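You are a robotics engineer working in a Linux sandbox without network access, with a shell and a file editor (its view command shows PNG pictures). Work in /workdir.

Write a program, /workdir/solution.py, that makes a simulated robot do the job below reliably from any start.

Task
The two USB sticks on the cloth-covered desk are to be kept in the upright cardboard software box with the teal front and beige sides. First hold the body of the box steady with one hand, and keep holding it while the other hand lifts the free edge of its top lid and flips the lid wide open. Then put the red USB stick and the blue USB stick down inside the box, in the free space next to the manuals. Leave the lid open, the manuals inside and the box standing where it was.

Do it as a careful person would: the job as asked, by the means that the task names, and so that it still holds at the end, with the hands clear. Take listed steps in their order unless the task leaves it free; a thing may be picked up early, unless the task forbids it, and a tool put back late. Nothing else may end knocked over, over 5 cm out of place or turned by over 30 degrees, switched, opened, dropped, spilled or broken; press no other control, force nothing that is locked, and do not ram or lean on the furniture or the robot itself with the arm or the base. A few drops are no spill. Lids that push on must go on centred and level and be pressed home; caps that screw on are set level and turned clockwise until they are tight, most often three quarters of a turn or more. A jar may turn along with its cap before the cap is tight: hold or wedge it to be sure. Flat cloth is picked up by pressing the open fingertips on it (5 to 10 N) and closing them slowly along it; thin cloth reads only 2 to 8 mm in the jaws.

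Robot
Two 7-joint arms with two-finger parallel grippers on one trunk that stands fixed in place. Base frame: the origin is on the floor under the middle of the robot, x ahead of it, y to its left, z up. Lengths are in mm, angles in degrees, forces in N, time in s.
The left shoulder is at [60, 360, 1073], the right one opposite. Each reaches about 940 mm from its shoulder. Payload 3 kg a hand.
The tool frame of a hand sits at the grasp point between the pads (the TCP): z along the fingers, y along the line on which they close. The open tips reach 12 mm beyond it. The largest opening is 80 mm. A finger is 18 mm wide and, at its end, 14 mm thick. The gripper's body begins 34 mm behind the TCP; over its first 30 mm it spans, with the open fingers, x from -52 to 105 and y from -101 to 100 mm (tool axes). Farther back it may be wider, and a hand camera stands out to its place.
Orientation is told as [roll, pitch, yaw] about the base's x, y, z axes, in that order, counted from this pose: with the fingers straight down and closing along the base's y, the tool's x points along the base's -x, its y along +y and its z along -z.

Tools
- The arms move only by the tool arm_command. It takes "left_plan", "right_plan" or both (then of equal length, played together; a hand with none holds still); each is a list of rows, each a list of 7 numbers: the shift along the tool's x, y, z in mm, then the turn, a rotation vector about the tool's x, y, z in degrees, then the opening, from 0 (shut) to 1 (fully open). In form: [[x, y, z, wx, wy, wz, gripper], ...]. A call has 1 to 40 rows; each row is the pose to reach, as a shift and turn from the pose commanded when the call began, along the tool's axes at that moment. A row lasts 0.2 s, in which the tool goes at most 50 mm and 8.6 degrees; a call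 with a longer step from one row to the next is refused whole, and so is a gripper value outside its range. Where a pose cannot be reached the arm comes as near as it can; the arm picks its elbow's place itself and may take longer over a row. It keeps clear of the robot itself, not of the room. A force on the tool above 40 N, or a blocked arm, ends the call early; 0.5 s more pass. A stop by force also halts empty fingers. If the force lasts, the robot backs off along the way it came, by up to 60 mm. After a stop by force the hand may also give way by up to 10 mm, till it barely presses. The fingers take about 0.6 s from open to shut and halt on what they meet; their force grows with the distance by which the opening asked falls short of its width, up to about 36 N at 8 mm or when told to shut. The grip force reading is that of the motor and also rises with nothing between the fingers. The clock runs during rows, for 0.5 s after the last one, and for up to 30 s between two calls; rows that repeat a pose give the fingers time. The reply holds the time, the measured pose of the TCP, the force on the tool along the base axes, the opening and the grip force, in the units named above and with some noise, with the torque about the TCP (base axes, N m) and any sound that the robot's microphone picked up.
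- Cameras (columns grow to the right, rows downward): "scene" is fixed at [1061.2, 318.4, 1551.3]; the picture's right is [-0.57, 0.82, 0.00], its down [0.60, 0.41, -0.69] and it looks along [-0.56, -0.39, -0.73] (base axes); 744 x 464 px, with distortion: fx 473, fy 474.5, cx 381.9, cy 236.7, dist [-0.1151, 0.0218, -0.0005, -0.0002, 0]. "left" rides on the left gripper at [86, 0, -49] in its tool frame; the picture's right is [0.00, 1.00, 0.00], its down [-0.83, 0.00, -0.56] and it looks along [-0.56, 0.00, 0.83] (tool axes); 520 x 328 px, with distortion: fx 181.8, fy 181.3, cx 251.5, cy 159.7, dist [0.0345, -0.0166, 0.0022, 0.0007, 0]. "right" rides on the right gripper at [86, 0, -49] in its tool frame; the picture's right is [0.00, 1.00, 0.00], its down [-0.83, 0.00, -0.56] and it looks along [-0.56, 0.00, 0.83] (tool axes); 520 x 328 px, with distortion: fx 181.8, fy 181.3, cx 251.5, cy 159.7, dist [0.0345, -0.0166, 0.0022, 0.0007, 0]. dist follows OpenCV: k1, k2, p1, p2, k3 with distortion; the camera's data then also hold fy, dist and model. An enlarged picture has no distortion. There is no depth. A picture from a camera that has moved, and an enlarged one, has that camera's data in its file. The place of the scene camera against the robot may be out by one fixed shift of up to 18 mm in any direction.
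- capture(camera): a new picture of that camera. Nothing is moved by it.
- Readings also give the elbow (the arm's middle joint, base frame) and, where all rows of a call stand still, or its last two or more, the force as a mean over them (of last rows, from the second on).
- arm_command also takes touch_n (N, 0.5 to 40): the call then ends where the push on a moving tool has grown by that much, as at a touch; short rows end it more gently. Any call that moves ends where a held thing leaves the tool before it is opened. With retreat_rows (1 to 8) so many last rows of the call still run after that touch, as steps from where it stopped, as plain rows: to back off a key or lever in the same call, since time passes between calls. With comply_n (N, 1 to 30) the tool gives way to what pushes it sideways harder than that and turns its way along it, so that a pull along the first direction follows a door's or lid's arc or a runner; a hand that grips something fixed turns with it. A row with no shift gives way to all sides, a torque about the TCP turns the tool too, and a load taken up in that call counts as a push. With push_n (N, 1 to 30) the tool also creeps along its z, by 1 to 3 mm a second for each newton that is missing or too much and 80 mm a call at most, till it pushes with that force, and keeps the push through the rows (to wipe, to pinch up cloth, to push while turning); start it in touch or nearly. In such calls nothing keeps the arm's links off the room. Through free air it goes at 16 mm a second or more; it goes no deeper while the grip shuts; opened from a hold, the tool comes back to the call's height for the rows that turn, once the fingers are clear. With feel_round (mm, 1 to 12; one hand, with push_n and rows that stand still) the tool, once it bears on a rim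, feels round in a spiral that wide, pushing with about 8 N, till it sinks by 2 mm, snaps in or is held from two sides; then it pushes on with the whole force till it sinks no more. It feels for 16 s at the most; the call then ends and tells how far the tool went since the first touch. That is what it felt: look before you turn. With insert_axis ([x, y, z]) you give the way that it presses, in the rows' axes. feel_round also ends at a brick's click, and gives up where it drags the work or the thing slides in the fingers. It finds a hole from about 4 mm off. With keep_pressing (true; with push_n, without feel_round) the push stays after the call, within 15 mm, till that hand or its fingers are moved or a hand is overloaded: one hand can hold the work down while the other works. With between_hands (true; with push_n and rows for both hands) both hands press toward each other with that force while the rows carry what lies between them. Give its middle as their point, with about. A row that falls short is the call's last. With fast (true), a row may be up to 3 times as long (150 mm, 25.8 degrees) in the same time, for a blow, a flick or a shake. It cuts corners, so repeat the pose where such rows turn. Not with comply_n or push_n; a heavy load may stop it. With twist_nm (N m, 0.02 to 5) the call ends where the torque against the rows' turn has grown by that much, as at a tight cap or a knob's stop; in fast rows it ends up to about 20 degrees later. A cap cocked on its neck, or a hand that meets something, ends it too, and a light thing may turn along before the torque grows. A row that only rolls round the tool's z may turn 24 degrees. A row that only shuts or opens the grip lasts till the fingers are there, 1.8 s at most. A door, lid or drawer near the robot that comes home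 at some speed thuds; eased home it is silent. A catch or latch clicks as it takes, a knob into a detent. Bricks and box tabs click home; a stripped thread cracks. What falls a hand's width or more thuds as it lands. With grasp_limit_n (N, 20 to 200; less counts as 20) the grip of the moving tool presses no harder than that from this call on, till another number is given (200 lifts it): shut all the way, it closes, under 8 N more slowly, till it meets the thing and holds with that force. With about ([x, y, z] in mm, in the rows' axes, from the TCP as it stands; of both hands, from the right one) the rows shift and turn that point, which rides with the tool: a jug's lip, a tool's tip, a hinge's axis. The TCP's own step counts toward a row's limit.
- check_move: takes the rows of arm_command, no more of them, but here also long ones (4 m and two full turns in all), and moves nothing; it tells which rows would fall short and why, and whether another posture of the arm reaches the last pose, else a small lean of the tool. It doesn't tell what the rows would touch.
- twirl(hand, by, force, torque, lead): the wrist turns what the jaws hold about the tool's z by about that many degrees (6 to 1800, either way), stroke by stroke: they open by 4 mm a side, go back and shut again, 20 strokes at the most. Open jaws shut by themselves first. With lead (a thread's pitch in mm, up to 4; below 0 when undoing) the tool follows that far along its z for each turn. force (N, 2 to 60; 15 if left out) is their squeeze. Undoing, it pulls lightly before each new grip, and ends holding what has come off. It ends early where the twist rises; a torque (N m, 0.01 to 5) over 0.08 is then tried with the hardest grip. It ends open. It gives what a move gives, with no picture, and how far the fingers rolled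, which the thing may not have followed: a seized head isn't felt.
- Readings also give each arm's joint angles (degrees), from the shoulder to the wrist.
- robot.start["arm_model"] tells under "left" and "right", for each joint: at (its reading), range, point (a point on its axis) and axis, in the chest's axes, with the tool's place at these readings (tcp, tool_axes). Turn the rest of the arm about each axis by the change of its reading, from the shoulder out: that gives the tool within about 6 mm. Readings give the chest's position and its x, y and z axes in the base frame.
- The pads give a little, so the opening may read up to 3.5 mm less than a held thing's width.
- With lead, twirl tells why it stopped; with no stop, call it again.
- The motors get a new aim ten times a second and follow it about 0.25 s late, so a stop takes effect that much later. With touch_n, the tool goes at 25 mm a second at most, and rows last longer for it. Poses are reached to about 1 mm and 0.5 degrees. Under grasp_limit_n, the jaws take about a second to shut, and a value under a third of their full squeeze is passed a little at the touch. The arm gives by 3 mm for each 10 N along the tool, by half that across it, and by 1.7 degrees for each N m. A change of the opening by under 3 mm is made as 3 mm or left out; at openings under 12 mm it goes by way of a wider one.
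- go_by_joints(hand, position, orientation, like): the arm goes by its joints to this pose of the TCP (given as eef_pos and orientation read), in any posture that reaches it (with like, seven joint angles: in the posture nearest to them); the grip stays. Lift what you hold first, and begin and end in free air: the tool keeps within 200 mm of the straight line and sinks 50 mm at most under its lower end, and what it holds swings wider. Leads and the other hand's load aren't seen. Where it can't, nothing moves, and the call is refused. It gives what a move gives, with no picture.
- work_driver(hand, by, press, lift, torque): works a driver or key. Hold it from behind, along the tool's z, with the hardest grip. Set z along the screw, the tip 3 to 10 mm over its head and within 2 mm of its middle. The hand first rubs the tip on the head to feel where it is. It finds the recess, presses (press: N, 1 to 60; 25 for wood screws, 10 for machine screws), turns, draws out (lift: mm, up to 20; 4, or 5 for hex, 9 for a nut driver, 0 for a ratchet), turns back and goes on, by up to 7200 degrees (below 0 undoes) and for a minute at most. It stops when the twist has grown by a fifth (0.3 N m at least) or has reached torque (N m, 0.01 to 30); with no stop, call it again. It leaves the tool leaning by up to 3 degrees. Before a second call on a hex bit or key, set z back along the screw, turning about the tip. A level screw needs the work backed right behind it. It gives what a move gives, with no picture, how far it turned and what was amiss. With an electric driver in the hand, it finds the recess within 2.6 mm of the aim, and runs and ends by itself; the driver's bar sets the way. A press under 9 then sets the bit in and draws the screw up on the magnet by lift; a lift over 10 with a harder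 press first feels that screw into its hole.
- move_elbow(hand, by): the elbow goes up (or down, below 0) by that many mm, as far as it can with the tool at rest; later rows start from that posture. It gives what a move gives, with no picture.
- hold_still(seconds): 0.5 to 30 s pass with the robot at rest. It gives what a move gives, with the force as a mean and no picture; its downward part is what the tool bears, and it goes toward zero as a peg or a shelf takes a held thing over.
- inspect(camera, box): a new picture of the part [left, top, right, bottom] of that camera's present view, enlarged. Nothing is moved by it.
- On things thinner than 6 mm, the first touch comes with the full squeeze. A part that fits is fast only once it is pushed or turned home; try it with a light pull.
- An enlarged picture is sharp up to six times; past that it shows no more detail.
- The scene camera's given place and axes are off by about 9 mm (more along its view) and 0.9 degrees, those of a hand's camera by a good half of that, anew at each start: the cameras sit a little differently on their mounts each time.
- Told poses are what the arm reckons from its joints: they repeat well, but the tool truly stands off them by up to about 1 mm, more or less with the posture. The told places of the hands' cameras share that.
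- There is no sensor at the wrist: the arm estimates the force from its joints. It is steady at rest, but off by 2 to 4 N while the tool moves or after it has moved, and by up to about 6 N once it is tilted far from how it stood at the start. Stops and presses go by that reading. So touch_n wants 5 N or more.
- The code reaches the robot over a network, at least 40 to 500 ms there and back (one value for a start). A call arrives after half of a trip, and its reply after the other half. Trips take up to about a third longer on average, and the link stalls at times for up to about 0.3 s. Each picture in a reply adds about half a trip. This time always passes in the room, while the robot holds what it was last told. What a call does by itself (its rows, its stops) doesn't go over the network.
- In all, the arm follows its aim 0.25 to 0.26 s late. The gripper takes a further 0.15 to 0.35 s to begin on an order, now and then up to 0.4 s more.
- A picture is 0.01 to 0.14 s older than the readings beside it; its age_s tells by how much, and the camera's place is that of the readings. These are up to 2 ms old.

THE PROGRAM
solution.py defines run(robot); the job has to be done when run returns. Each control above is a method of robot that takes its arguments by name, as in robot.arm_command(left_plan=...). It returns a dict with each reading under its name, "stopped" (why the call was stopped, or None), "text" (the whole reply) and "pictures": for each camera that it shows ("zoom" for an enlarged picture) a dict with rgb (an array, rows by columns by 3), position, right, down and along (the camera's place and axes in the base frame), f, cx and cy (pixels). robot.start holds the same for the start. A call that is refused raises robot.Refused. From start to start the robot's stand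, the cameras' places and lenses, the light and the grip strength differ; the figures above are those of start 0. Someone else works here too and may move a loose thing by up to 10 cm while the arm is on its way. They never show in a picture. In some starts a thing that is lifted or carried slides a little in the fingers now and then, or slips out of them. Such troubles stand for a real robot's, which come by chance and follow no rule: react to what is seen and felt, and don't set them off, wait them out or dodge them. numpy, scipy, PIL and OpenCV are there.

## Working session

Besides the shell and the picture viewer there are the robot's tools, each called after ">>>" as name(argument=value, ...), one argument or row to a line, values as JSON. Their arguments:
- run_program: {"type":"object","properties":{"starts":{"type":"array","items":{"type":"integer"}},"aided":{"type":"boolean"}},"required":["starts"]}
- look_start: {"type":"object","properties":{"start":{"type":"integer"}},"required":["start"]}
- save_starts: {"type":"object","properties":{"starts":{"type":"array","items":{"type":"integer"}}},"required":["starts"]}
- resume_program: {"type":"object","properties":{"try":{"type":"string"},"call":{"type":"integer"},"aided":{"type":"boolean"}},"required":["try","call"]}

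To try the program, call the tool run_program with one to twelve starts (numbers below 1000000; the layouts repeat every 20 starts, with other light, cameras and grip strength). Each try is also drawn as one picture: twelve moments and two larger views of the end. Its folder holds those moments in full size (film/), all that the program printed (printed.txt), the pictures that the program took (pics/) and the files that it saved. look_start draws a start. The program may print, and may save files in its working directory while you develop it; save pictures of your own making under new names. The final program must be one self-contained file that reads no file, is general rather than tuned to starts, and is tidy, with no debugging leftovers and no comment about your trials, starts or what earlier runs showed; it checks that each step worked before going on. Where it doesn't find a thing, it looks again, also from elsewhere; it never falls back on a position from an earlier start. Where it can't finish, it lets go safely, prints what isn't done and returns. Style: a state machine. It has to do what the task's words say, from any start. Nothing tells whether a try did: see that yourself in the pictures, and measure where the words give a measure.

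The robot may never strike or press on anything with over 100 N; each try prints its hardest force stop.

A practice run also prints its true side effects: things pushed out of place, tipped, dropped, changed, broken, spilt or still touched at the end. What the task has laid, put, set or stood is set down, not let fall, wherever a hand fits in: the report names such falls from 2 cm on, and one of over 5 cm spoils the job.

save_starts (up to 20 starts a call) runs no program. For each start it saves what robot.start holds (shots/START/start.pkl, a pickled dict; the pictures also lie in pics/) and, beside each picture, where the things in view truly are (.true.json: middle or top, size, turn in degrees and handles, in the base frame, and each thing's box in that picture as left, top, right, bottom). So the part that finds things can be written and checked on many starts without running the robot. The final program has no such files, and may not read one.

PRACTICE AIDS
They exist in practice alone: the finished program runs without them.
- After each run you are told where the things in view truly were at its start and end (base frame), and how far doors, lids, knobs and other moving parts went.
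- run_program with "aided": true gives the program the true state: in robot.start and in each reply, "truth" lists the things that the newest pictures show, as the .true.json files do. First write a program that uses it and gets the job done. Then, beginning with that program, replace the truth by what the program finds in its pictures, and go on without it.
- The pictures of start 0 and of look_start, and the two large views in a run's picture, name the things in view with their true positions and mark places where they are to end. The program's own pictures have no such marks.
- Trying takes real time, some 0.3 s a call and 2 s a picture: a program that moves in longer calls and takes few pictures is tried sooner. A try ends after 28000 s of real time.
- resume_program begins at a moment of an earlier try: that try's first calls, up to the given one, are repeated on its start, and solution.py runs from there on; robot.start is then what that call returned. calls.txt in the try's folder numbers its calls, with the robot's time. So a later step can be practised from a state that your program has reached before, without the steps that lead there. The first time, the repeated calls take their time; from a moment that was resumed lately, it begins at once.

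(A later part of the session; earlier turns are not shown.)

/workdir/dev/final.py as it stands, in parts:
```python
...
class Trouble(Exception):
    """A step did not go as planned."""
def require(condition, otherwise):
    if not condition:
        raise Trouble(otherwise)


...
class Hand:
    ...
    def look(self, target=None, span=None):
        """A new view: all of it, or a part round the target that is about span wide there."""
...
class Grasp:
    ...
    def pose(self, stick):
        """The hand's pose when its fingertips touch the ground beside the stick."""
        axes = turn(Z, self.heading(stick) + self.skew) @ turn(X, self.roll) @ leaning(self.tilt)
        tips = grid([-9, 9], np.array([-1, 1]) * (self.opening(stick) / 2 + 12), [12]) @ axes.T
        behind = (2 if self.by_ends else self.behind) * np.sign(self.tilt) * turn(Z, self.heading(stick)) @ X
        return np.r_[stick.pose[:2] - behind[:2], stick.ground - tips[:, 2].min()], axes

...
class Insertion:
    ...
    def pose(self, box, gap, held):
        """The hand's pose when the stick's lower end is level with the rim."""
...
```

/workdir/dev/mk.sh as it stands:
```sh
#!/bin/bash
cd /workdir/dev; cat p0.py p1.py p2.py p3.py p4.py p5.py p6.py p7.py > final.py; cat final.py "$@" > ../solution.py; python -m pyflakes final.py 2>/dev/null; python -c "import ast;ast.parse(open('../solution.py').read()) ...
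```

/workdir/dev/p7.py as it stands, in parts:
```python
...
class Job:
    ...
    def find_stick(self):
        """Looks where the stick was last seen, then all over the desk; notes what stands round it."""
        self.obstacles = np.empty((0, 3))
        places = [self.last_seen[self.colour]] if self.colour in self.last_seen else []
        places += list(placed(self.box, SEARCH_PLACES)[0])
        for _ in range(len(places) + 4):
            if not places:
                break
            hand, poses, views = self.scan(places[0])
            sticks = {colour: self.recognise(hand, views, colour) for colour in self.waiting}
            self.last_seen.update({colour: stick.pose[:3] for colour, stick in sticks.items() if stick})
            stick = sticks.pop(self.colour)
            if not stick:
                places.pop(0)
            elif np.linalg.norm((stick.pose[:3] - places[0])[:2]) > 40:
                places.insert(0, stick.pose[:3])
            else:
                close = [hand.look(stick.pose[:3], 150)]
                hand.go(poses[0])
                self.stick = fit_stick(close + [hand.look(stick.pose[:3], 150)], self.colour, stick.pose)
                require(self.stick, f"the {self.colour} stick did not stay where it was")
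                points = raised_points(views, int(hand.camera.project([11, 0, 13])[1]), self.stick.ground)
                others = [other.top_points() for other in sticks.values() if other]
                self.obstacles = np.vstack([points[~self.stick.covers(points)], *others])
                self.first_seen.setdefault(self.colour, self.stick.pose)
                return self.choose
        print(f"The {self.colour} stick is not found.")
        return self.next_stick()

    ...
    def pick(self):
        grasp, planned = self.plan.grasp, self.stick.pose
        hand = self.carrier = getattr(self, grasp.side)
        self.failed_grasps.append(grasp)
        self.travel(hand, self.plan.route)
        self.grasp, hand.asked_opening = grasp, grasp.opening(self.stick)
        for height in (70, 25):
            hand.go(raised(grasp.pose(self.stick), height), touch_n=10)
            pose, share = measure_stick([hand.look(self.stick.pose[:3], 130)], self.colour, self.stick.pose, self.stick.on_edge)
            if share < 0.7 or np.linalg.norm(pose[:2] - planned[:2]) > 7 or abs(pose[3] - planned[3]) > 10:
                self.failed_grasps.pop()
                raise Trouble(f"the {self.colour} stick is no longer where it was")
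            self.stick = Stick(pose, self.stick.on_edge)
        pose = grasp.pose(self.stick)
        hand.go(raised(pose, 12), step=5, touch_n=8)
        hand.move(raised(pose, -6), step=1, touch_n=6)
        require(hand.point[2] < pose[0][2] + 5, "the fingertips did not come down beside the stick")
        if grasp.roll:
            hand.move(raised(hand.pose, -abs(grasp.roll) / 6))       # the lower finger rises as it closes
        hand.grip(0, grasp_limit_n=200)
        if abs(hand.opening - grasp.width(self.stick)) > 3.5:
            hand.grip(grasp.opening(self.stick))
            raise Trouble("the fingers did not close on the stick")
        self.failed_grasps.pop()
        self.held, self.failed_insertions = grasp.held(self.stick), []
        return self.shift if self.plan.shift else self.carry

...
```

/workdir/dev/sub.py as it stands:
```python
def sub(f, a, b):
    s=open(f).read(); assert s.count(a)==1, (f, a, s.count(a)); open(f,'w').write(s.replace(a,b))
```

```bash
cd /workdir/dev; python - <<'E'
from sub import sub
sub('p7.py','''            if share < 0.7 or np.linalg.norm(pose[:2] - planned[:2]) > 7 or abs(pose[3] - planned[3]) > 10:
                self.failed_grasps.pop()
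                raise Trouble(f"the {self.colour} stick is no longer where it was")
''','''            there = share > 0.7 and np.linalg.norm(pose[:2] - planned[:2]) < 7 and abs(pose[3] - planned[3]) < 10
            require(there, f"the {self.colour} stick is no longer where it was")
''')
sub('p7.py','''                close = [hand.look(stick.pose[:3], 150)]
''','''                if self.stick and np.linalg.norm((stick.pose - self.stick.pose)[:2]) > 15:
                    self.failed_grasps = []
                close = [hand.look(stick.pose[:3], 150)]
''')
E
./mk.sh wrap.py; sed -n 1,40p t33.py | head -60; ls -la t3[2-7].py
```

```text
1414 final.py
from d import *
exec(open('final.py').read())
ims=[]
D=load('018_start9')
L=[d for d in D['data'] if d['tag'].startswith('open_lid') and 'cam' in d]
D2=load('018_start8'); L2=[d for d in D2['data'] if d['tag'].startswith('open_lid') and 'cam' in d]
for d in (L[0],L[1],L2[1]): ims.append(np.ascontiguousarray(d['cam']['rgb'][:,:,::-1]))
D=load('018_start7')
F=[d for d in D['data'] if d['tag'].startswith('find_stick') and 'cam' in d]
print([(i,d['tag'][10:],d['cam']['rgb'].shape[0]) for i,d in enumerate(F)][14:30])
G=[d for d in F if d['tag']=='find_stick.look' or d['tag']=='find_stick']
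print(len(G))
for d in G[4:6]+G[6:7]: ims.append(np.ascontiguousarray(d['cam']['rgb'][:,:,::-1]))
h,w=328,520
ims=[cv2.resize(i,(w,h)) for i in ims]
cv2.imwrite('m.png',np.vstack([np.hstack(ims[:3]),np.hstack(ims[3:6])]))
-rw-r--r-- 1 agent agent  848 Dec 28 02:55 t32.py
-rw-r--r-- 1 agent agent  814 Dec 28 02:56 t33.py
-rw-r--r-- 1 agent agent 1803 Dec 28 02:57 t34.py
-rw-r--r-- 1 agent agent 1579 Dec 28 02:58 t35.py
-rw-r--r-- 1 agent agent  666 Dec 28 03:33 t36.py
-rw-r--r-- 1 agent agent  663 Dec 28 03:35 t37.py
```

>>> run_program(
  starts=[100,101,102,103,104,105,106,107,108,109,110,111],
  aided=true,
)

```text
start 100: the program ran to its end; ended at 469 s after 235 calls; force stops 0; side effects: none; picture: runs/022_start100/film.png
truly, at the start (base frame, mm): software box middle [700.0, -239.0, 868.0], turned 180.0 degrees; software box lid middle [700.0, -239.0, 937.0], turned to -0.0 degrees (shut 0.0, open 170.0); usb stick middle [865.0, 0.0, 755.0], turned -90.0 degrees; usb stick middle [625.0, 180.0, 755.0], turned -90.0 degrees
truly, at the end (base frame, mm): software box middle [700.0, -240.0, 868.0], turned -180.0 degrees; software box lid middle [701.0, -297.0, 945.0], turned to 164.7 degrees (shut 0.0, open 170.0); usb stick middle [743.0, -259.0, 829.0], turned 0.0 degrees; usb stick middle [674.0, -257.0, 831.0], turned 1.0 degrees; right mouse button middle [713.0, 44.0, 774.0], slid to -0.0 (shut 0.0, open 1.0); computer mouse middle [677.0, 55.0, 770.0], turned -84.0 degrees; left mouse button middle [710.0, 74.0, 774.0], slid to -0.0 (shut 0.0, open 1.0); manual middle [700.0, -223.0, 867.0], turned -179.0 degrees; mouse mat middle [663.0, 32.0, 751.0], turned -90.0 degrees; manual middle [700.0, -240.0, 867.0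], turned -179.0 degrees; handbook cover middle [711.0, -220.0, 799.0], turned to -0.0 degrees (shut 0.0, open 175.0); handbook middle [710.0, -220.0, 787.0], turned -91.0 degrees; course book cover middle [710.0, -221.0, 775.0], turned to -0.0 degrees (shut 0.0, open 175.0); course book middle [710.0, -221.0, 762.0], turned -91.0 degrees; mouse cord middle [844.0, 109.0, 753.0]; keypad enter key middle [695.0, 247.0, 759.0], slid to -0.0 (shut 0.0, open 2.0)
truly, parts that move: software box lid turns from 0 (shut) to 170 (open) degrees: -0 at the start, -0 to 164.7 on the way, 164.7 at the end; handbook cover turns from 0 (shut) to 175 (open) degrees: -0 at the start, -0 to -0 on the way, -0 at the end; right mouse button slides from 0 (shut) to 1 (open) mm: -0 at the start, -0 to -0 on the way, -0 at the end; scroll wheel turns from 0 (shut) to 360 (open) degrees: -0 at the start, -0 to -0 on the way, -0 at the end; left mouse button slides from 0 (shut) to 1 (open) mm: -0 at the start, -0 to -0 on the way, -0 at the end; keypad enter key slides from 0 (shut) to 2 (open) mm: -0 at the start, -0 to -0 on the way, -0 at the end; keypad dot key slides from 0 (shut) to 2 (open) mm: -0 at the start, -0 to -0 on the way, -0 at the end; keypad plus key slides from 0 (shut) to 2 (open) mm: -0 at the start, -0 to -0 on the way, -0 at the end
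plan [858.  -0. 754.  -0.]  left 0 28 -16 0 10 
pick: the red stick is no longer where it was
plan [867. -81. 754.   0.]  right 0 28 8 -10 18 [858.  -0. 754.  -0.]
plan [859.   1. 756.   7.]  left 0 35 0 0 10 
carry: stopped in row 6 (left hand): the held thing left the tool; the commanded pose is now the measured one
plan [858.   2. 754.   7.]  right 0 28 8 0 10 
carry: stopped in row 10 (right hand): the held thing left the tool; the commanded pose is now the measured on
plan [856.   3. 755.  14.]  left 0 28 -16 0 10 
plan [618. 180. 755.  -0.]  left 0 28 0 0 10 
Done: the lid is open and both sticks are in the box.
t 468.5

start 101: the program ran to its end; ended at 191 s after 125 calls; force stops 0; side effects: none; picture: runs/022_start101/film.png
truly, at the start (base frame, mm): software box middle [650.0, -289.0, 868.0], turned 180.0 degrees; software box lid middle [650.0, -289.0, 937.0], turned to -0.0 degrees (shut 0.0, open 170.0); usb stick middle [815.0, -50.0, 755.0], turned -90.0 degrees; usb stick middle [575.0, 130.0, 755.0], turned -90.0 degrees
truly, at the end (base frame, mm): software box middle [650.0, -290.0, 868.0], turned -180.0 degrees; software box lid middle [650.0, -347.0, 945.0], turned to 164.2 degrees (shut 0.0, open 170.0); usb stick middle [636.0, -306.0, 813.0], turned -86.0 degrees; usb stick middle [612.0, -311.0, 833.0], turned -179.0 degrees; right mouse button middle [663.0, -6.0, 774.0], slid to -0.0 (shut 0.0, open 1.0); computer mouse middle [627.0, 5.0, 770.0], turned -84.0 degrees; left mouse button middle [660.0, 24.0, 774.0], slid to -0.0 (shut 0.0, open 1.0); manual middle [650.0, -274.0, 867.0], turned -180.0 degrees; mouse mat middle [613.0, -18.0, 751.0], turned -90.0 degrees; manual middle [650.0, -290.0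, 867.0], turned -180.0 degrees; handbook cover middle [661.0, -270.0, 799.0], turned to -0.0 degrees (shut 0.0, open 175.0); handbook middle [660.0, -270.0, 787.0], turned -91.0 degrees; course book cover middle [660.0, -271.0, 775.0], turned to -0.0 degrees (shut 0.0, open 175.0); course book middle [660.0, -271.0, 762.0], turned -91.0 degrees; mouse cord middle [794.0, 58.0, 753.0]; keypad enter key middle [645.0, 197.0, 759.0], slid to -0.0 (shut 0.0, open 2.0)
truly, parts that move: software box lid turns from 0 (shut) to 170 (open) degrees: -0 at the start, -0 to 164.2 on the way, 164.2 at the end; handbook cover turns from 0 (shut) to 175 (open) degrees: -0 at the start, -0 to -0 on the way, -0 at the end; course book cover turns from 0 (shut) to 175 (open) degrees: -0 at the start, -0 to -0 on the way, -0 at the end; right mouse button slides from 0 (shut) to 1 (open) mm: -0 at the start, -0 to -0 on the way, -0 at the end; scroll wheel turns from 0 (shut) to 360 (open) degrees: -0 at the start, -0 to -0 on the way, -0 at the end; left mouse button slides from 0 (shut) to 1 (open) mm: -0 at the start, -0 to -0 on the way, -0 at the end; keypad enter key slides from 0 (shut) to 2 (open) mm: -0 at the start, -0 to -0 on the way, -0 at the end; keypad dot key slides from 0 (shut) to 2 (open) mm: -0 at the start, -0 to -0 on the way, -0 at the end
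plan [808. -51. 756.   0.]  left 0 28 8 0 10 
plan [569. 129. 755.   0.]  left 0 28 0 0 10 
Done: the lid is open and both sticks are in the box.
t 190.7

start 102: the program ran to its end; ended at 188 s after 125 calls; force stops 0; side effects: none; picture: runs/022_start102/film.png
truly, at the start (base frame, mm): software box middle [650.0, -239.0, 868.0], turned 180.0 degrees; software box lid middle [650.0, -239.0, 937.0], turned to -0.0 degrees (shut 0.0, open 170.0); usb stick middle [815.0, 0.0, 755.0], turned -90.0 degrees; usb stick middle [575.0, 180.0, 755.0], turned -90.0 degrees; handbook cover middle [661.0, -220.0, 799.0], turned to -0.0 degrees (shut 0.0, open 175.0); handbook middle [660.0, -220.0, 787.0], turned -91.0 degrees
truly, at the end (base frame, mm): software box middle [650.0, -238.0, 868.0], turned 179.0 degrees; software box lid middle [650.0, -295.0, 945.0], turned to 165.2 degrees (shut 0.0, open 170.0); usb stick middle [675.0, -255.0, 831.0], turned -1.0 degrees; usb stick middle [624.0, -257.0, 831.0], turned 0.0 degrees; right mouse button middle [663.0, 44.0, 774.0], slid to -0.0 (shut 0.0, open 1.0); computer mouse middle [627.0, 55.0, 770.0], turned -84.0 degrees; left mouse button middle [660.0, 74.0, 774.0], slid to -0.0 (shut 0.0, open 1.0); manual middle [650.0, -222.0, 867.0], turned 179.0 degrees; mouse mat middle [613.0, 32.0, 751.0], turned -90.0 degrees; manual middle [650.0, -238.0, 867.0], turned 179.0 degrees; handbook cover middle [661.0, -220.0, 799.0], turned to -0.0 degrees (shut 0.0, open 175.0); handbook middle [660.0, -220.0, 787.0], turned -91.0 degrees; course book cover middle [660.0, -221.0, 775.0], turned to -0.0 degrees (shut 0.0, open 175.0); course book middle [660.0, -221.0, 762.0], turned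 -91.0 degrees; mouse cord middle [794.0, 109.0, 753.0]; keypad enter key middle [645.0, 247.0, 759.0], slid to -0.0 (shut 0.0, open 2.0)
truly, parts that move: software box lid turns from 0 (shut) to 170 (open) degrees: -0 at the start, -0 to 165.2 on the way, 165.2 at the end; handbook cover turns from 0 (shut) to 175 (open) degrees: -0 at the start, -0 to -0 on the way, -0 at the end; course book cover turns from 0 (shut) to 175 (open) degrees: -0 at the start, -0 to -0 on the way, -0 at the end; right mouse button slides from 0 (shut) to 1 (open) mm: -0 at the start, -0 to -0 on the way, -0 at the end; scroll wheel turns from 0 (shut) to 360 (open) degrees: -0 at the start, -0 to -0 on the way, -0 at the end; left mouse button slides from 0 (shut) to 1 (open) mm: -0 at the start, -0 to -0 on the way, -0 at the end; keypad enter key slides from 0 (shut) to 2 (open) mm: -0 at the start, -0 to -0 on the way, -0 at the end; keypad dot key slides from 0 (shut) to 2 (open) mm: -0 at the start, -0 to -0 on the way, -0 at the end
find_stick: go_by_joints was refused: it found no way there; nothing moved
plan [809.   0. 758.   0.]  left 0 28 8 0 10 
plan [568. 180. 754.   0.]  left 0 28 0 0 10 
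Done: the lid is open and both sticks are in the box.
t 187.7

start 103: the program ran to its end; ended at 211 s after 124 calls; force stops 0; side effects: none; picture: runs/022_start103/film.png
truly, at the start (base frame, mm): software box middle [700.0, -239.0, 868.0], turned 180.0 degrees; software box lid middle [700.0, -239.0, 937.0], turned to -0.0 degrees (shut 0.0, open 170.0); usb stick middle [865.0, 0.0, 755.0], turned -90.0 degrees; usb stick middle [625.0, 180.0, 755.0], turned -90.0 degrees; computer mouse middle [677.0, 55.0, 770.0], turned -84.0 degrees; left mouse button middle [710.0, 74.0, 774.0], slid to -0.0 (shut 0.0, open 1.0); right mouse button middle [713.0, 44.0, 774.0], slid to -0.0 (shut 0.0, open 1.0)
truly, at the end (base frame, mm): software box middle [700.0, -240.0, 868.0], turned -180.0 degrees; software box lid middle [700.0, -297.0, 945.0], turned to 164.8 degrees (shut 0.0, open 170.0); usb stick middle [716.0, -258.0, 813.0], turned -141.0 degrees; usb stick middle [675.0, -253.0, 813.0], turned 37.0 degrees; right mouse button middle [713.0, 44.0, 774.0], slid to -0.0 (shut 0.0, open 1.0); computer mouse middle [677.0, 55.0, 770.0], turned -84.0 degrees; left mouse button middle [710.0, 74.0, 774.0], slid to -0.0 (shut 0.0, open 1.0); manual middle [700.0, -224.0, 867.0], turned -179.0 degrees; mouse mat middle [663.0, 32.0, 751.0], turned -90.0 degrees; manual middle [700.0, -240.0, 867.0], turned -179.0 degrees; handbook cover middle [711.0, -220.0, 799.0], turned to -0.0 degrees (shut 0.0, open 175.0); handbook middle [710.0, -220.0, 787.0], turned -91.0 degrees; course book cover middle [710.0, -221.0, 775.0], turned to -0.0 degrees (shut 0.0, open 175.0); course book middle [710.0, -221.0, 762.0], turned -91.0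 degrees; mouse cord middle [844.0, 109.0, 753.0]; keypad enter key middle [695.0, 247.0, 759.0], slid to -0.0 (shut 0.0, open 2.0)
truly, parts that move: software box lid turns from 0 (shut) to 170 (open) degrees: -0 at the start, -0 to 164.8 on the way, 164.8 at the end; left mouse button slides from 0 (shut) to 1 (open) mm: -0 at the start, -0 to -0 on the way, -0 at the end; right mouse button slides from 0 (shut) to 1 (open) mm: -0 at the start, -0 to -0 on the way, -0 at the end; handbook cover turns from 0 (shut) to 175 (open) degrees: -0 at the start, -0 to -0 on the way, -0 at the end; scroll wheel turns from 0 (shut) to 360 (open) degrees: -0 at the start, -0 to -0 on the way, -0 at the end; keypad enter key slides from 0 (shut) to 2 (open) mm: -0 at the start, -0 to -0 on the way, -0 at the end; keypad dot key slides from 0 (shut) to 2 (open) mm: -0 at the start, -0 to -0 on the way, -0 at the end; keypad plus key slides from 0 (shut) to 2 (open) mm: -0 at the start, -0 to -0 on the way, -0 at the end
plan [858.  -1. 758.  -0.]  left 0 35 8 0 10 
plan [618. 178. 755.  -0.]  left 0 28 0 0 10 
Done: the lid is open and both sticks are in the box.
t 211.2

start 104: the program ran to its end; ended at 215 s after 125 calls; force stops 0; side effects: none; picture: runs/022_start104/film.png
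truly, at the start (base frame, mm): software box middle [650.0, -289.0, 868.0], turned 180.0 degrees; software box lid middle [650.0, -289.0, 937.0], turned to -0.0 degrees (shut 0.0, open 170.0); usb stick middle [815.0, -50.0, 755.0], turned -90.0 degrees; usb stick middle [575.0, 130.0, 755.0], turned -90.0 degrees; handbook cover middle [661.0, -270.0, 799.0], turned to -0.0 degrees (shut 0.0, open 175.0); handbook middle [660.0, -270.0, 787.0], turned -91.0 degrees
truly, at the end (base frame, mm): software box middle [650.0, -289.0, 868.0], turned 180.0 degrees; software box lid middle [650.0, -346.0, 946.0], turned to 163.6 degrees (shut 0.0, open 170.0); usb stick middle [640.0, -307.0, 813.0], turned 79.0 degrees; usb stick middle [626.0, -306.0, 850.0], turned -1.0 degrees; right mouse button middle [663.0, -6.0, 774.0], slid to -0.0 (shut 0.0, open 1.0); computer mouse middle [627.0, 5.0, 770.0], turned -84.0 degrees; left mouse button middle [660.0, 24.0, 774.0], slid to -0.0 (shut 0.0, open 1.0); mouse mat middle [613.0, -18.0, 751.0], turned -90.0 degrees; manual middle [650.0, -272.0, 867.0], turned 180.0 degrees; manual middle [650.0, -289.0, 867.0], turned 180.0 degrees; handbook cover middle [661.0, -270.0, 799.0], turned to -0.0 degrees (shut 0.0, open 175.0); handbook middle [660.0, -270.0, 787.0], turned -91.0 degrees; course book cover middle [660.0, -271.0, 775.0], turned to -0.0 degrees (shut 0.0, open 175.0); course book middle [660.0, -271.0, 762.0], turned -91.0 degrees; mouse cord middle [794.0, 58.0, 753.0]; keypad enter key middle [645.0, 197.0, 759.0], slid to -0.0 (shut 0.0, open 2.0)
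truly, parts that move: software box lid turns from 0 (shut) to 170 (open) degrees: -0 at the start, -0 to 163.6 on the way, 163.6 at the end; handbook cover turns from 0 (shut) to 175 (open) degrees: -0 at the start, -0 to -0 on the way, -0 at the end; right mouse button slides from 0 (shut) to 1 (open) mm: -0 at the start, -0 to -0 on the way, -0 at the end; scroll wheel turns from 0 (shut) to 360 (open) degrees: -0 at the start, -0 to -0 on the way, -0 at the end; left mouse button slides from 0 (shut) to 1 (open) mm: -0 at the start, -0 to -0 on the way, -0 at the end; keypad enter key slides from 0 (shut) to 2 (open) mm: -0 at the start, -0 to -0 on the way, -0 at the end; keypad dot key slides from 0 (shut) to 2 (open) mm: -0 at the start, -0 to -0 on the way, -0 at the end; keypad plus key slides from 0 (shut) to 2 (open) mm: -0 at the start, -0 to -0 on the way, -0 at the end
plan [807. -51. 757.  -0.]  left 0 28 8 0 10 
plan [567. 129. 756.  -0.]  left 0 28 0 0 10 
Done: the lid is open and both sticks are in the box.
t 214.9

start 105: the program ran to its end; ended at 211 s after 125 calls; force stops 0; side effects: none; picture: runs/022_start105/film.png
truly, at the start (base frame, mm): software box middle [650.0, -239.0, 868.0], turned 180.0 degrees; software box lid middle [650.0, -239.0, 937.0], turned to -0.0 degrees (shut 0.0, open 170.0); usb stick middle [815.0, 0.0, 755.0], turned -90.0 degrees; usb stick middle [575.0, 180.0, 755.0], turned -90.0 degrees; handbook cover middle [661.0, -220.0, 799.0], turned to -0.0 degrees (shut 0.0, open 175.0); handbook middle [660.0, -220.0, 787.0], turned -91.0 degrees; course book middle [660.0, -221.0, 762.0], turned -91.0 degrees
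truly, at the end (base frame, mm): software box middle [650.0, -240.0, 868.0], turned -180.0 degrees; software box lid middle [650.0, -296.0, 946.0], turned to 163.0 degrees (shut 0.0, open 170.0); usb stick middle [675.0, -256.0, 831.0], turned 0.0 degrees; usb stick middle [625.0, -256.0, 831.0], turned 0.0 degrees; right mouse button middle [663.0, 44.0, 774.0], slid to -0.0 (shut 0.0, open 1.0); computer mouse middle [627.0, 55.0, 770.0], turned -84.0 degrees; left mouse button middle [660.0, 74.0, 774.0], slid to -0.0 (shut 0.0, open 1.0); manual middle [650.0, -223.0, 867.0], turned -180.0 degrees; mouse mat middle [613.0, 32.0, 751.0], turned -90.0 degrees; manual middle [650.0, -240.0, 867.0], turned -180.0 degrees; handbook cover middle [661.0, -220.0, 799.0], turned to -0.0 degrees (shut 0.0, open 175.0); handbook middle [660.0, -220.0, 787.0], turned -91.0 degrees; course book cover middle [660.0, -221.0, 775.0], turned to -0.0 degrees (shut 0.0, open 175.0); course book middle [660.0, -221.0, 762.0], turned -91.0 degrees; mouse cord middle [794.0, 109.0, 753.0]; keypad enter key middle [645.0, 247.0, 759.0], slid to -0.0 (shut 0.0, open 2.0)
truly, parts that move: software box lid turns from 0 (shut) to 170 (open) degrees: -0 at the start, -0 to 163 on the way, 163 at the end; handbook cover turns from 0 (shut) to 175 (open) degrees: -0 at the start, -0 to -0 on the way, -0 at the end; right mouse button slides from 0 (shut) to 1 (open) mm: -0 at the start, -0 to -0 on the way, -0 at the end; scroll wheel turns from 0 (shut) to 360 (open) degrees: -0 at the start, -0 to -0 on the way, -0 at the end; left mouse button slides from 0 (shut) to 1 (open) mm: -0 at the start, -0 to -0 on the way, -0 at the end; keypad enter key slides from 0 (shut) to 2 (open) mm: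 -0 at the start, -0 to -0 on the way, -0 at the end; keypad dot key slides from 0 (shut) to 2 (open) mm: -0 at the start, -0 to -0 on the way, -0 at the end; keypad plus key slides from 0 (shut) to 2 (open) mm: -0 at the start, -0 to -0 on the way, -0 at the end
plan [810.  -1. 762.   0.]  left 0 28 8 0 10 
plan [571. 179. 756.   0.]  left 0 28 0 0 10 
Done: the lid is open and both sticks are in the box.
t 211.0

start 106: the program ran to its end; ended at 674 s after 330 calls; force stops 0; side effects: none; picture: runs/022_start106/film.png
truly, at the start (base frame, mm): software box middle [700.0, -239.0, 868.0], turned 180.0 degrees; software box lid middle [700.0, -239.0, 937.0], turned to -0.0 degrees (shut 0.0, open 170.0); usb stick middle [865.0, 0.0, 755.0], turned -90.0 degrees; usb stick middle [625.0, 180.0, 755.0], turned -90.0 degrees; left mouse button middle [710.0, 74.0, 774.0], slid to -0.0 (shut 0.0, open 1.0); computer mouse middle [677.0, 55.0, 770.0], turned -84.0 degrees; right mouse button middle [713.0, 44.0, 774.0], slid to -0.0 (shut 0.0, open 1.0); keypad enter key middle [695.0, 247.0, 759.0], slid to -0.0 (shut 0.0, open 2.0); keypad dot key middle [684.0, 265.0, 759.0], slid to -0.0 (shut 0.0, open 2.0); keypad plus key middle [723.0, 248.0, 762.0], slid to -0.0 (shut 0.0, open 2.0); keypad three key middle [703.0, 266.0, 760.0], slid to -0.0 (shut 0.0, open 2.0); keypad minus key middle [742.0, 249.0, 764.0], slid to -0.0 (shut 0.0, open 2.0); keypad six key middle [722.0, 267.0, 762.0], slid to -0.0 (shut 0.0, open 2.0); keypad two key middle [702.0, 285.0, 760.0], slid to -0.0 (shut 0.0, open 2.0); keypad zero key middle [683.0, 293.0, 759.0], slid to -0.0 (shut 0.0, open 2.0); keypad nine key middle [741.0, 268.0, 764.0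], slid to -0.0 (shut 0.0, open 2.0)
truly, at the end (base frame, mm): software box middle [700.0, -246.0, 868.0], turned -180.0 degrees; software box lid middle [700.0, -303.0, 945.0], turned to 164.9 degrees (shut 0.0, open 170.0); usb stick middle [726.0, -266.0, 831.0], turned 0.0 degrees; usb stick middle [677.0, -265.0, 831.0], turned -180.0 degrees; right mouse button middle [713.0, 44.0, 774.0], slid to -0.0 (shut 0.0, open 1.0); computer mouse middle [677.0, 55.0, 770.0], turned -84.0 degrees; left mouse button middle [710.0, 74.0, 774.0], slid to -0.0 (shut 0.0, open 1.0); manual middle [700.0, -231.0, 867.0], turned -180.0 degrees; mouse mat middle [663.0, 32.0, 751.0], turned -90.0 degrees; manual middle [700.0, -247.0, 867.0], turned -180.0 degrees; handbook cover middle [710.0, -220.0, 799.0], turned to -0.0 degrees (shut 0.0, open 175.0); handbook middle [710.0, -220.0, 787.0], turned -90.0 degrees; course book cover middle [710.0, -221.0, 775.0], turned to -0.0 degrees (shut 0.0, open 175.0); course book middle [710.0, -221.0, 762.0], turned -91.0 degrees; mouse cord middle [844.0, 108.0, 753.0]; keypad enter key middle [695.0, 247.0, 759.0], slid to -0.0 (shut 0.0, open 2.0)
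truly, parts that move: software box lid turns from 0 (shut) to 170 (open) degrees: -0 at the start, -0 to 164.9 on the way, 164.9 at the end; left mouse button slides from 0 (shut) to 1 (open) mm: -0 at the start, -0 to -0 on the way, -0 at the end; right mouse button slides from 0 (shut) to 1 (open) mm: -0 at the start, -0 to -0 on the way, -0 at the end; keypad enter key slides from 0 (shut) to 2 (open) mm: -0 at the start, -0 to -0 on the way, -0 at the end; keypad dot key slides from 0 (shut) to 2 (open) mm: -0 at the start, -0 to -0 on the way, -0 at the end; keypad plus key slides from 0 (shut) to 2 (open) mm: -0 at the start, -0 to -0 on the way, -0 at the end; keypad three key slides from 0 (shut) to 2 (open) mm: -0 at the start, -0 to -0 on the way, -0 at the end; keypad minus key slides from 0 (shut) to 2 (open) mm: -0 at the start, -0 to -0 on the way, -0 at the end
plan [858.  -3. 754.  -1.]  left 0 28 -16 0 10 
pick: the red stick is no longer where it was
plan [834. -85. 757.  -6.]  right 0 20 8 -6 -10 
carry: go_by_joints was refused: it found no way there; nothing moved
The red stick has slid in the fingers.
plan [840. -87. 752.   5.]  right 0 28 0 -10 -10 [847. -53. 752.   3.]
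shift: stopped in row 11 (right hand): the held thing left the tool; the commanded pose is now the measured on
plan [846. -62. 755.   2.]  right 0 35 8 -10 -10 [855. -21. 755.   0.]
plan [856. -27. 752.   8.]  right 0 28 8 0 10 [858.  -3. 752.  -1.]
plan [858.  -4. 754.   7.]  left 0 28 -16 0 10 
plan [618. 177. 752.  -1.]  left 0 28 0 0 10 
insert: stopped in row 3 (left hand): the held thing left the tool; the commanded pose is now the measured one
plan [668. -83. 761.  88.]  left 2 28 0 0 10 
pick: the blue stick is no longer where it was
plan [668. -83. 767.  88.]  left 2 35 0 0 10 
Done: the lid is open and both sticks are in the box.
t 674.2

start 107: the program ran to its end; ended at 276 s after 184 calls; force stops 0; side effects: none; picture: runs/022_start107/film.png
truly, at the start (base frame, mm): software box middle [650.0, -289.0, 868.0], turned 180.0 degrees; software box lid middle [650.0, -289.0, 937.0], turned to -0.0 degrees (shut 0.0, open 170.0); usb stick middle [815.0, -50.0, 755.0], turned -90.0 degrees; usb stick middle [575.0, 130.0, 755.0], turned -90.0 degrees; handbook cover middle [661.0, -270.0, 799.0], turned to -0.0 degrees (shut 0.0, open 175.0)
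truly, at the end (base frame, mm): software box middle [650.0, -290.0, 868.0], turned -180.0 degrees; software box lid middle [650.0, -347.0, 946.0], turned to 163.6 degrees (shut 0.0, open 170.0); usb stick middle [672.0, -303.0, 831.0], turned 6.0 degrees; usb stick middle [624.0, -308.0, 831.0], turned 0.0 degrees; right mouse button middle [663.0, -6.0, 774.0], slid to -0.0 (shut 0.0, open 1.0); computer mouse middle [627.0, 5.0, 770.0], turned -84.0 degrees; left mouse button middle [660.0, 24.0, 774.0], slid to -0.0 (shut 0.0, open 1.0); manual middle [650.0, -274.0, 867.0], turned -180.0 degrees; mouse mat middle [613.0, -18.0, 751.0], turned -90.0 degrees; manual middle [650.0, -290.0, 867.0], turned -180.0 degrees; handbook cover middle [661.0, -270.0, 799.0], turned to -0.0 degrees (shut 0.0, open 175.0); handbook middle [660.0, -270.0, 787.0], turned -91.0 degrees; course book cover middle [660.0, -271.0, 775.0], turned to -0.0 degrees (shut 0.0, open 175.0); course book middle [660.0, -271.0, 762.0], turned -91.0 degrees; mouse cord middle [794.0, 59.0, 753.0]; keypad enter key middle [645.0, 197.0, 759.0], slid to -0.0 (shut 0.0, open 2.0)
truly, parts that move: software box lid turns from 0 (shut) to 170 (open) degrees: -0 at the start, -0 to 163.6 on the way, 163.6 at the end; handbook cover turns from 0 (shut) to 175 (open) degrees: -0 at the start, -0 to -0 on the way, -0 at the end; right mouse button slides from 0 (shut) to 1 (open) mm: -0 at the start, -0 to -0 on the way, -0 at the end; scroll wheel turns from 0 (shut) to 360 (open) degrees: -0 at the start, -0 to -0 on the way, -0 at the end; left mouse button slides from 0 (shut) to 1 (open) mm: -0 at the start, -0 to -0 on the way, -0 at the end; keypad enter key slides from 0 (shut) to 2 (open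) mm: -0 at the start, -0 to -0 on the way, -0 at the end; keypad dot key slides from 0 (shut) to 2 (open) mm: -0 at the start, -0 to -0 on the way, -0 at the end; keypad plus key slides from 0 (shut) to 2 (open) mm: -0 at the start, -0 to -0 on the way, -0 at the end
plan [809. -53. 753.  -0.]  left 0 28 8 0 10 
pick: the red stick is no longer where it was
plan [861. -59. 758.  -1.]  right 0 28 16 0 10 [809. -53. 758.  -0.]
plan [811. -52. 754.  16.]  left 0 35 0 0 10 
plan [570. 128. 756.  -0.]  left 0 28 0 0 10 
Done: the lid is open and both sticks are in the box.
t 275.8

start 108: the program ran to its end; ended at 261 s after 127 calls; force stops 0; side effects: none; picture: runs/022_start108/film.png
truly, at the start (base frame, mm): software box middle [650.0, -239.0, 868.0], turned 180.0 degrees; software box lid middle [650.0, -239.0, 937.0], turned to -0.0 degrees (shut 0.0, open 170.0); usb stick middle [815.0, 0.0, 755.0], turned -90.0 degrees; usb stick middle [575.0, 180.0, 755.0], turned -90.0 degrees
truly, at the end (base frame, mm): software box middle [650.0, -240.0, 868.0], turned -179.0 degrees; software box lid middle [651.0, -297.0, 945.0], turned to 164.6 degrees (shut 0.0, open 170.0); usb stick middle [636.0, -258.0, 813.0], turned 37.0 degrees; usb stick middle [696.0, -254.0, 831.0], turned -178.0 degrees; right mouse button middle [663.0, 44.0, 774.0], slid to -0.0 (shut 0.0, open 1.0); computer mouse middle [627.0, 55.0, 770.0], turned -84.0 degrees; left mouse button middle [660.0, 74.0, 774.0], slid to -0.0 (shut 0.0, open 1.0); manual middle [650.0, -224.0, 867.0], turned -179.0 degrees; mouse mat middle [613.0, 32.0, 751.0], turned -90.0 degrees; manual middle [650.0, -240.0, 867.0], turned -179.0 degrees; handbook cover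 middle [661.0, -220.0, 799.0], turned to -0.0 degrees (shut 0.0, open 175.0); handbook middle [660.0, -220.0, 787.0], turned -91.0 degrees; course book cover middle [660.0, -221.0, 775.0], turned to -0.0 degrees (shut 0.0, open 175.0); course book middle [660.0, -221.0, 762.0], turned -91.0 degrees; mouse cord middle [794.0, 109.0, 753.0]; keypad enter key middle [645.0, 247.0, 759.0], slid to -0.0 (shut 0.0, open 2.0)
truly, parts that move: software box lid turns from 0 (shut) to 170 (open) degrees: -0 at the start, -0 to 164.6 on the way, 164.6 at the end; handbook cover turns from 0 (shut) to 175 (open) degrees: -0 at the start, -0 to -0 on the way, -0 at the end; right mouse button slides from 0 (shut) to 1 (open) mm: -0 at the start, -0 to -0 on the way, -0 at the end; scroll wheel turns from 0 (shut) to 360 (open) degrees: -0 at the start, -0 to -0 on the way, -0 at the end; left mouse button slides from 0 (shut) to 1 (open) mm: -0 at the start, -0 to -0 on the way, -0 at the end; keypad enter key slides from 0 (shut) to 2 (open) mm: -0 at the start, -0 to -0 on the way, -0 at the end; keypad dot key slides from 0 (shut) to 2 (open) mm: -0 at the start, -0 to -0 on the way, -0 at the end; keypad plus key slides from 0 (shut) to 2 (open) mm: -0 at the start, -0 to -0 on the way, -0 at the end
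plan [808.  -0. 758.  -1.]  left 0 28 8 0 10 
plan [569. 180. 757.  -1.]  left 0 28 0 0 10 
Done: the lid is open and both sticks are in the box.
t 260.5

start 109: the program ran to its end; ended at 350 s after 211 calls; force stops 0; side effects: none; picture: runs/022_start109/film.png
truly, at the start (base frame, mm): software box middle [700.0, -239.0, 868.0], turned 180.0 degrees; software box lid middle [700.0, -239.0, 937.0], turned to -0.0 degrees (shut 0.0, open 170.0); usb stick middle [865.0, 0.0, 755.0], turned -90.0 degrees; usb stick middle [625.0, 180.0, 755.0], turned -90.0 degrees; left mouse button middle [710.0, 74.0, 774.0], slid to -0.0 (shut 0.0, open 1.0); right mouse button middle [713.0, 44.0, 774.0], slid to -0.0 (shut 0.0, open 1.0); computer mouse middle [677.0, 55.0, 770.0], turned -84.0 degrees; mouse mat middle [663.0, 32.0, 751.0], turned -90.0 degrees; keypad enter key middle [695.0, 247.0, 759.0], slid to -0.0 (shut 0.0, open 2.0); keypad plus key middle [723.0, 248.0, 762.0], slid to -0.0 (shut 0.0, open 2.0); keypad minus key middle [742.0, 249.0, 764.0], slid to -0.0 (shut 0.0, open 2.0); keypad dot key middle [684.0, 265.0, 759.0], slid to -0.0 (shut 0.0, open 2.0); keypad three key middle [703.0, 266.0, 760.0], slid to -0.0 (shut 0.0, open 2.0); keypad six key middle [722.0, 267.0, 762.0], slid to -0.0 (shut 0.0, open 2.0); keypad star key middle [760.0, 250.0, 765.0], slid to -0.0 (shut 0.0, open 2.0); handbook cover middle [711.0, -220.0, 799.0], turned to -0.0 degrees (shut 0.0, open 175.0)
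truly, at the end (base frame, mm): software box middle [700.0, -239.0, 868.0], turned 180.0 degrees; software box lid middle [700.0, -295.0, 945.0], turned to 164.1 degrees (shut 0.0, open 170.0); usb stick middle [667.0, -256.0, 831.0], turned 0.0 degrees; usb stick middle [649.0, -250.0, 871.0], turned 0.0 degrees; right mouse button middle [713.0, 44.0, 774.0], slid to -0.0 (shut 0.0, open 1.0); computer mouse middle [677.0, 55.0, 770.0], turned -84.0 degrees; left mouse button middle [710.0, 74.0, 774.0], slid to -0.0 (shut 0.0, open 1.0); manual middle [700.0, -222.0, 867.0], turned 180.0 degrees; mouse mat middle [663.0, 32.0, 751.0], turned -90.0 degrees; manual middle [700.0, -239.0, 867.0], turned 180.0 degrees; handbook cover middle [711.0, -220.0, 799.0], turned to -0.0 degrees (shut 0.0, open 175.0); handbook middle [710.0, -220.0, 787.0], turned -91.0 degrees; course book cover middle [710.0, -221.0, 775.0], turned to -0.0 degrees (shut 0.0, open 175.0); course book middle [710.0, -221.0, 762.0], turned -91.0 degrees; mouse cord middle [844.0, 109.0, 753.0]; keypad enter key middle [695.0, 247.0, 759.0], slid to -0.0 (shut 0.0, open 2.0)
truly, parts that move: software box lid turns from 0 (shut) to 170 (open) degrees: -0 at the start, -0 to 164.1 on the way, 164.1 at the end; left mouse button slides from 0 (shut) to 1 (open) mm: -0 at the start, -0 to -0 on the way, -0 at the end; right mouse button slides from 0 (shut) to 1 (open) mm: -0 at the start, -0 to -0 on the way, -0 at the end; keypad enter key slides from 0 (shut) to 2 (open) mm: -0 at the start, -0 to -0 on the way, -0 at the end; keypad plus key slides from 0 (shut) to 2 (open) mm: -0 at the start, -0 to -0 on the way, -0 at the end; keypad minus key slides from 0 (shut) to 2 (open) mm: -0 at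 the start, -0 to -0 on the way, -0 at the end; keypad dot key slides from 0 (shut) to 2 (open) mm: -0 at the start, -0 to -0 on the way, -0 at the end; keypad three key slides from 0 (shut) to 2 (open) mm: -0 at the start, -0 to -0 on the way, -0 at the end
plan [859.  -0. 755.   0.]  left 0 28 -16 0 10 
pick: the red stick is no longer where it was
plan [865. -82. 757. -18.]  right 0 28 16 0 -10 [862. -49. 757. -11.]
shift: stopped in row 11 (right hand): the held thing left the tool; the commanded pose is now the measured on
regain: stopped in row 1 (right hand): the held thing left the tool; the commanded pose is now the measured on
plan [861. -53. 761.   7.]  right 0 28 16 0 10 [859.  -0. 761.   0.]
plan [860.   3. 755.  17.]  left 0 35 -8 0 10 
plan [619. 179. 757.   0.]  left 0 28 0 0 10 
Done: the lid is open and both sticks are in the box.
t 350.0

start 110: the program ran to its end; ended at 722 s after 384 calls; force stops 0; side effects: none; picture: runs/022_start110/film.png
truly, at the start (base frame, mm): software box middle [650.0, -289.0, 868.0], turned 180.0 degrees; software box lid middle [650.0, -289.0, 937.0], turned to -0.0 degrees (shut 0.0, open 170.0); usb stick middle [815.0, -50.0, 755.0], turned -90.0 degrees; usb stick middle [575.0, 130.0, 755.0], turned -90.0 degrees
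truly, at the end (base frame, mm): software box middle [650.0, -290.0, 868.0], turned -180.0 degrees; software box lid middle [651.0, -347.0, 945.0], turned to 165.3 degrees (shut 0.0, open 170.0); usb stick middle [708.0, -150.0, 777.0], turned 179.0 degrees; usb stick middle [625.0, -308.0, 831.0], turned 0.0 degrees; right mouse button middle [663.0, -6.0, 774.0], slid to -0.0 (shut 0.0, open 1.0); computer mouse middle [627.0, 5.0, 770.0], turned -84.0 degrees; left mouse button middle [660.0, 24.0, 774.0], slid to -0.0 (shut 0.0, open 1.0); manual middle [650.0, -274.0, 867.0], turned -180.0 degrees; mouse mat middle [613.0, -18.0, 751.0], turned -90.0 degrees; manual middle [650.0, -291.0, 867.0], turned -180.0 degrees; handbook cover middle [661.0, -270.0, 799.0], turned to -0.0 degrees (shut 0.0, open 175.0); handbook middle [660.0, -270.0, 787.0], turned -91.0 degrees; course book cover middle [660.0, -271.0, 775.0], turned to -0.0 degrees (shut 0.0, open 175.0); course book middle [660.0, -271.0, 762.0], turned -91.0 degrees; mouse cord middle [794.0, 59.0, 753.0]; keypad enter key middle [645.0, 197.0, 759.0], slid to -0.0 (shut 0.0, open 2.0)
truly, parts that move: software box lid turns from 0 (shut) to 170 (open) degrees: -0 at the start, -0 to 165.3 on the way, 165.3 at the end; handbook cover turns from 0 (shut) to 175 (open) degrees: -0 at the start, -0 to -0 on the way, -0 at the end; right mouse button slides from 0 (shut) to 1 (open) mm: -0 at the start, -0 to -0 on the way, -0 at the end; scroll wheel turns from 0 (shut) to 360 (open) degrees: -0 at the start, -0 to -0 on the way, -0 at the end; left mouse button slides from 0 (shut) to 1 (open) mm: -0 at the start, -0 to -0 on the way, -0 at the end; keypad enter key slides from 0 (shut) to 2 (open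) mm: -0 at the start, -0 to -0 on the way, -0 at the end; keypad dot key slides from 0 (shut) to 2 (open) mm: -0 at the start, -0 to -0 on the way, -0 at the end; keypad plus key slides from 0 (shut) to 2 (open) mm: -0 at the start, -0 to -0 on the way, -0 at the end
plan [808. -49. 758.   1.]  left 0 28 8 0 10 
carry: stopped in row 7 (left hand): the held thing left the tool; the commanded pose is now the measured one
plan [807. -47. 755.   9.]  left 0 28 0 0 10 
pick: the red stick is no longer where it was
plan [857. -81. 757.   5.]  right 0 28 8 0 10 [808. -49. 757.   1.]
plan [808. -47. 755.  10.]  left 0 28 0 0 10 
carry: stopped in row 5 (left hand): the held thing left the tool; the commanded pose is now the measured one
plan [807. -47. 760.  10.]  left 0 28 0 0 10 
carry: stopped in row 11 (left hand): the held thing left the tool; the commanded pose is now the measured one
plan [ 718. -110.  762.   68.]  left 2 35 8 0 10 
carry: stopped in row 10 (left hand): the held thing left the tool; the commanded pose is now the measured one
plan [ 741. -101.  759.   44.]  right 0 4 8 0 10 [808. -49. 759.   1.]
shift: stopped in row 9 (right hand): the held thing left the tool; the commanded pose is now the measured one
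plan [752. -97. 761.  54.]  right 0 12 0 0 -10 [808. -49. 761.   1.]
plan [806. -48. 757.   2.]  left 0 28 16 0 10 
carry: stopped in row 12 (left hand): the held thing left the tool; the commanded pose is now the measured one
choose: no grasp reaches the red stick
choose: no grasp reaches the red stick
choose: no grasp reaches the red stick
find_stick: given up
plan [568. 131. 757.   1.]  left 0 28 0 0 10 
Not done: put the red stick in the box
t 721.7

start 111: the program ran to its end; ended at 315 s after 184 calls; force stops 0; side effects: none; picture: runs/022_start111/film.png
truly, at the start (base frame, mm): software box middle [650.0, -239.0, 868.0], turned 180.0 degrees; software box lid middle [650.0, -239.0, 937.0], turned to -0.0 degrees (shut 0.0, open 170.0); usb stick middle [815.0, 0.0, 755.0], turned -90.0 degrees; usb stick middle [575.0, 180.0, 755.0], turned -90.0 degrees
truly, at the end (base frame, mm): software box middle [650.0, -238.0, 868.0], turned 179.0 degrees; software box lid middle [649.0, -295.0, 946.0], turned to 163.1 degrees (shut 0.0, open 170.0); usb stick middle [625.0, -254.0, 831.0], turned -1.0 degrees; usb stick middle [626.0, -252.0, 885.0], turned -1.0 degrees; right mouse button middle [663.0, 44.0, 774.0], slid to -0.0 (shut 0.0, open 1.0); computer mouse middle [627.0, 55.0, 770.0], turned -84.0 degrees; left mouse button middle [660.0, 74.0, 774.0], slid to -0.0 (shut 0.0, open 1.0); manual middle [651.0, -222.0, 867.0], turned 179.0 degrees; mouse mat middle [613.0, 32.0, 751.0], turned -90.0 degrees; manual middle [650.0, -238.0, 867.0], turned 179.0 degrees; handbook cover middle [661.0, -220.0, 799.0], turned to -0.0 degrees (shut 0.0, open 175.0); handbook middle [660.0, -220.0, 787.0], turned -91.0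 degrees; course book cover middle [660.0, -221.0, 775.0], turned to -0.0 degrees (shut 0.0, open 175.0); mouse cord middle [794.0, 109.0, 753.0]; course book middle [660.0, -221.0, 762.0], turned -91.0 degrees; keypad enter key middle [645.0, 247.0, 759.0], slid to -0.0 (shut 0.0, open 2.0)
truly, parts that move: software box lid turns from 0 (shut) to 170 (open) degrees: -0 at the start, -0 to 163.1 on the way, 163.1 at the end; handbook cover turns from 0 (shut) to 175 (open) degrees: -0 at the start, -0 to -0 on the way, -0 at the end; right mouse button slides from 0 (shut) to 1 (open) mm: -0 at the start, -0 to -0 on the way, -0 at the end; left mouse button slides from 0 (shut) to 1 (open) mm: -0 at the start, -0 to -0 on the way, -0 at the end; keypad enter key slides from 0 (shut) to 2 (open) mm: -0 at the start, -0 to -0 on the way, -0 at the end; keypad dot key slides from 0 (shut) to 2 (open) mm: -0 at the start, -0 to -0 on the way, -0 at the end; keypad plus key slides from 0 (shut) to 2 (open) mm: -0 at the start, -0 to -0 on the way, -0 at the end; keypad three key slides from 0 (shut) to 2 (open) mm: -0 at the start, -0 to -0 on the way, -0 at the end
plan [808.  -1. 759.  -0.]  left 0 28 8 0 10 
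carry: stopped in row 4 (left hand): the held thing left the tool; the commanded pose is now the measured one
plan [808.   0. 758.   8.]  left 0 28 0 0 10 
carry: stopped in row 13 (left hand): the held thing left the tool; the commanded pose is now the measured one
plan [714. -62. 763.  49.] edge left 2 28 16 0 10 
plan [568. 179. 753.  -0.]  left 0 28 0 0 10 
Done: the lid is open and both sticks are in the box.
t 314.6
```

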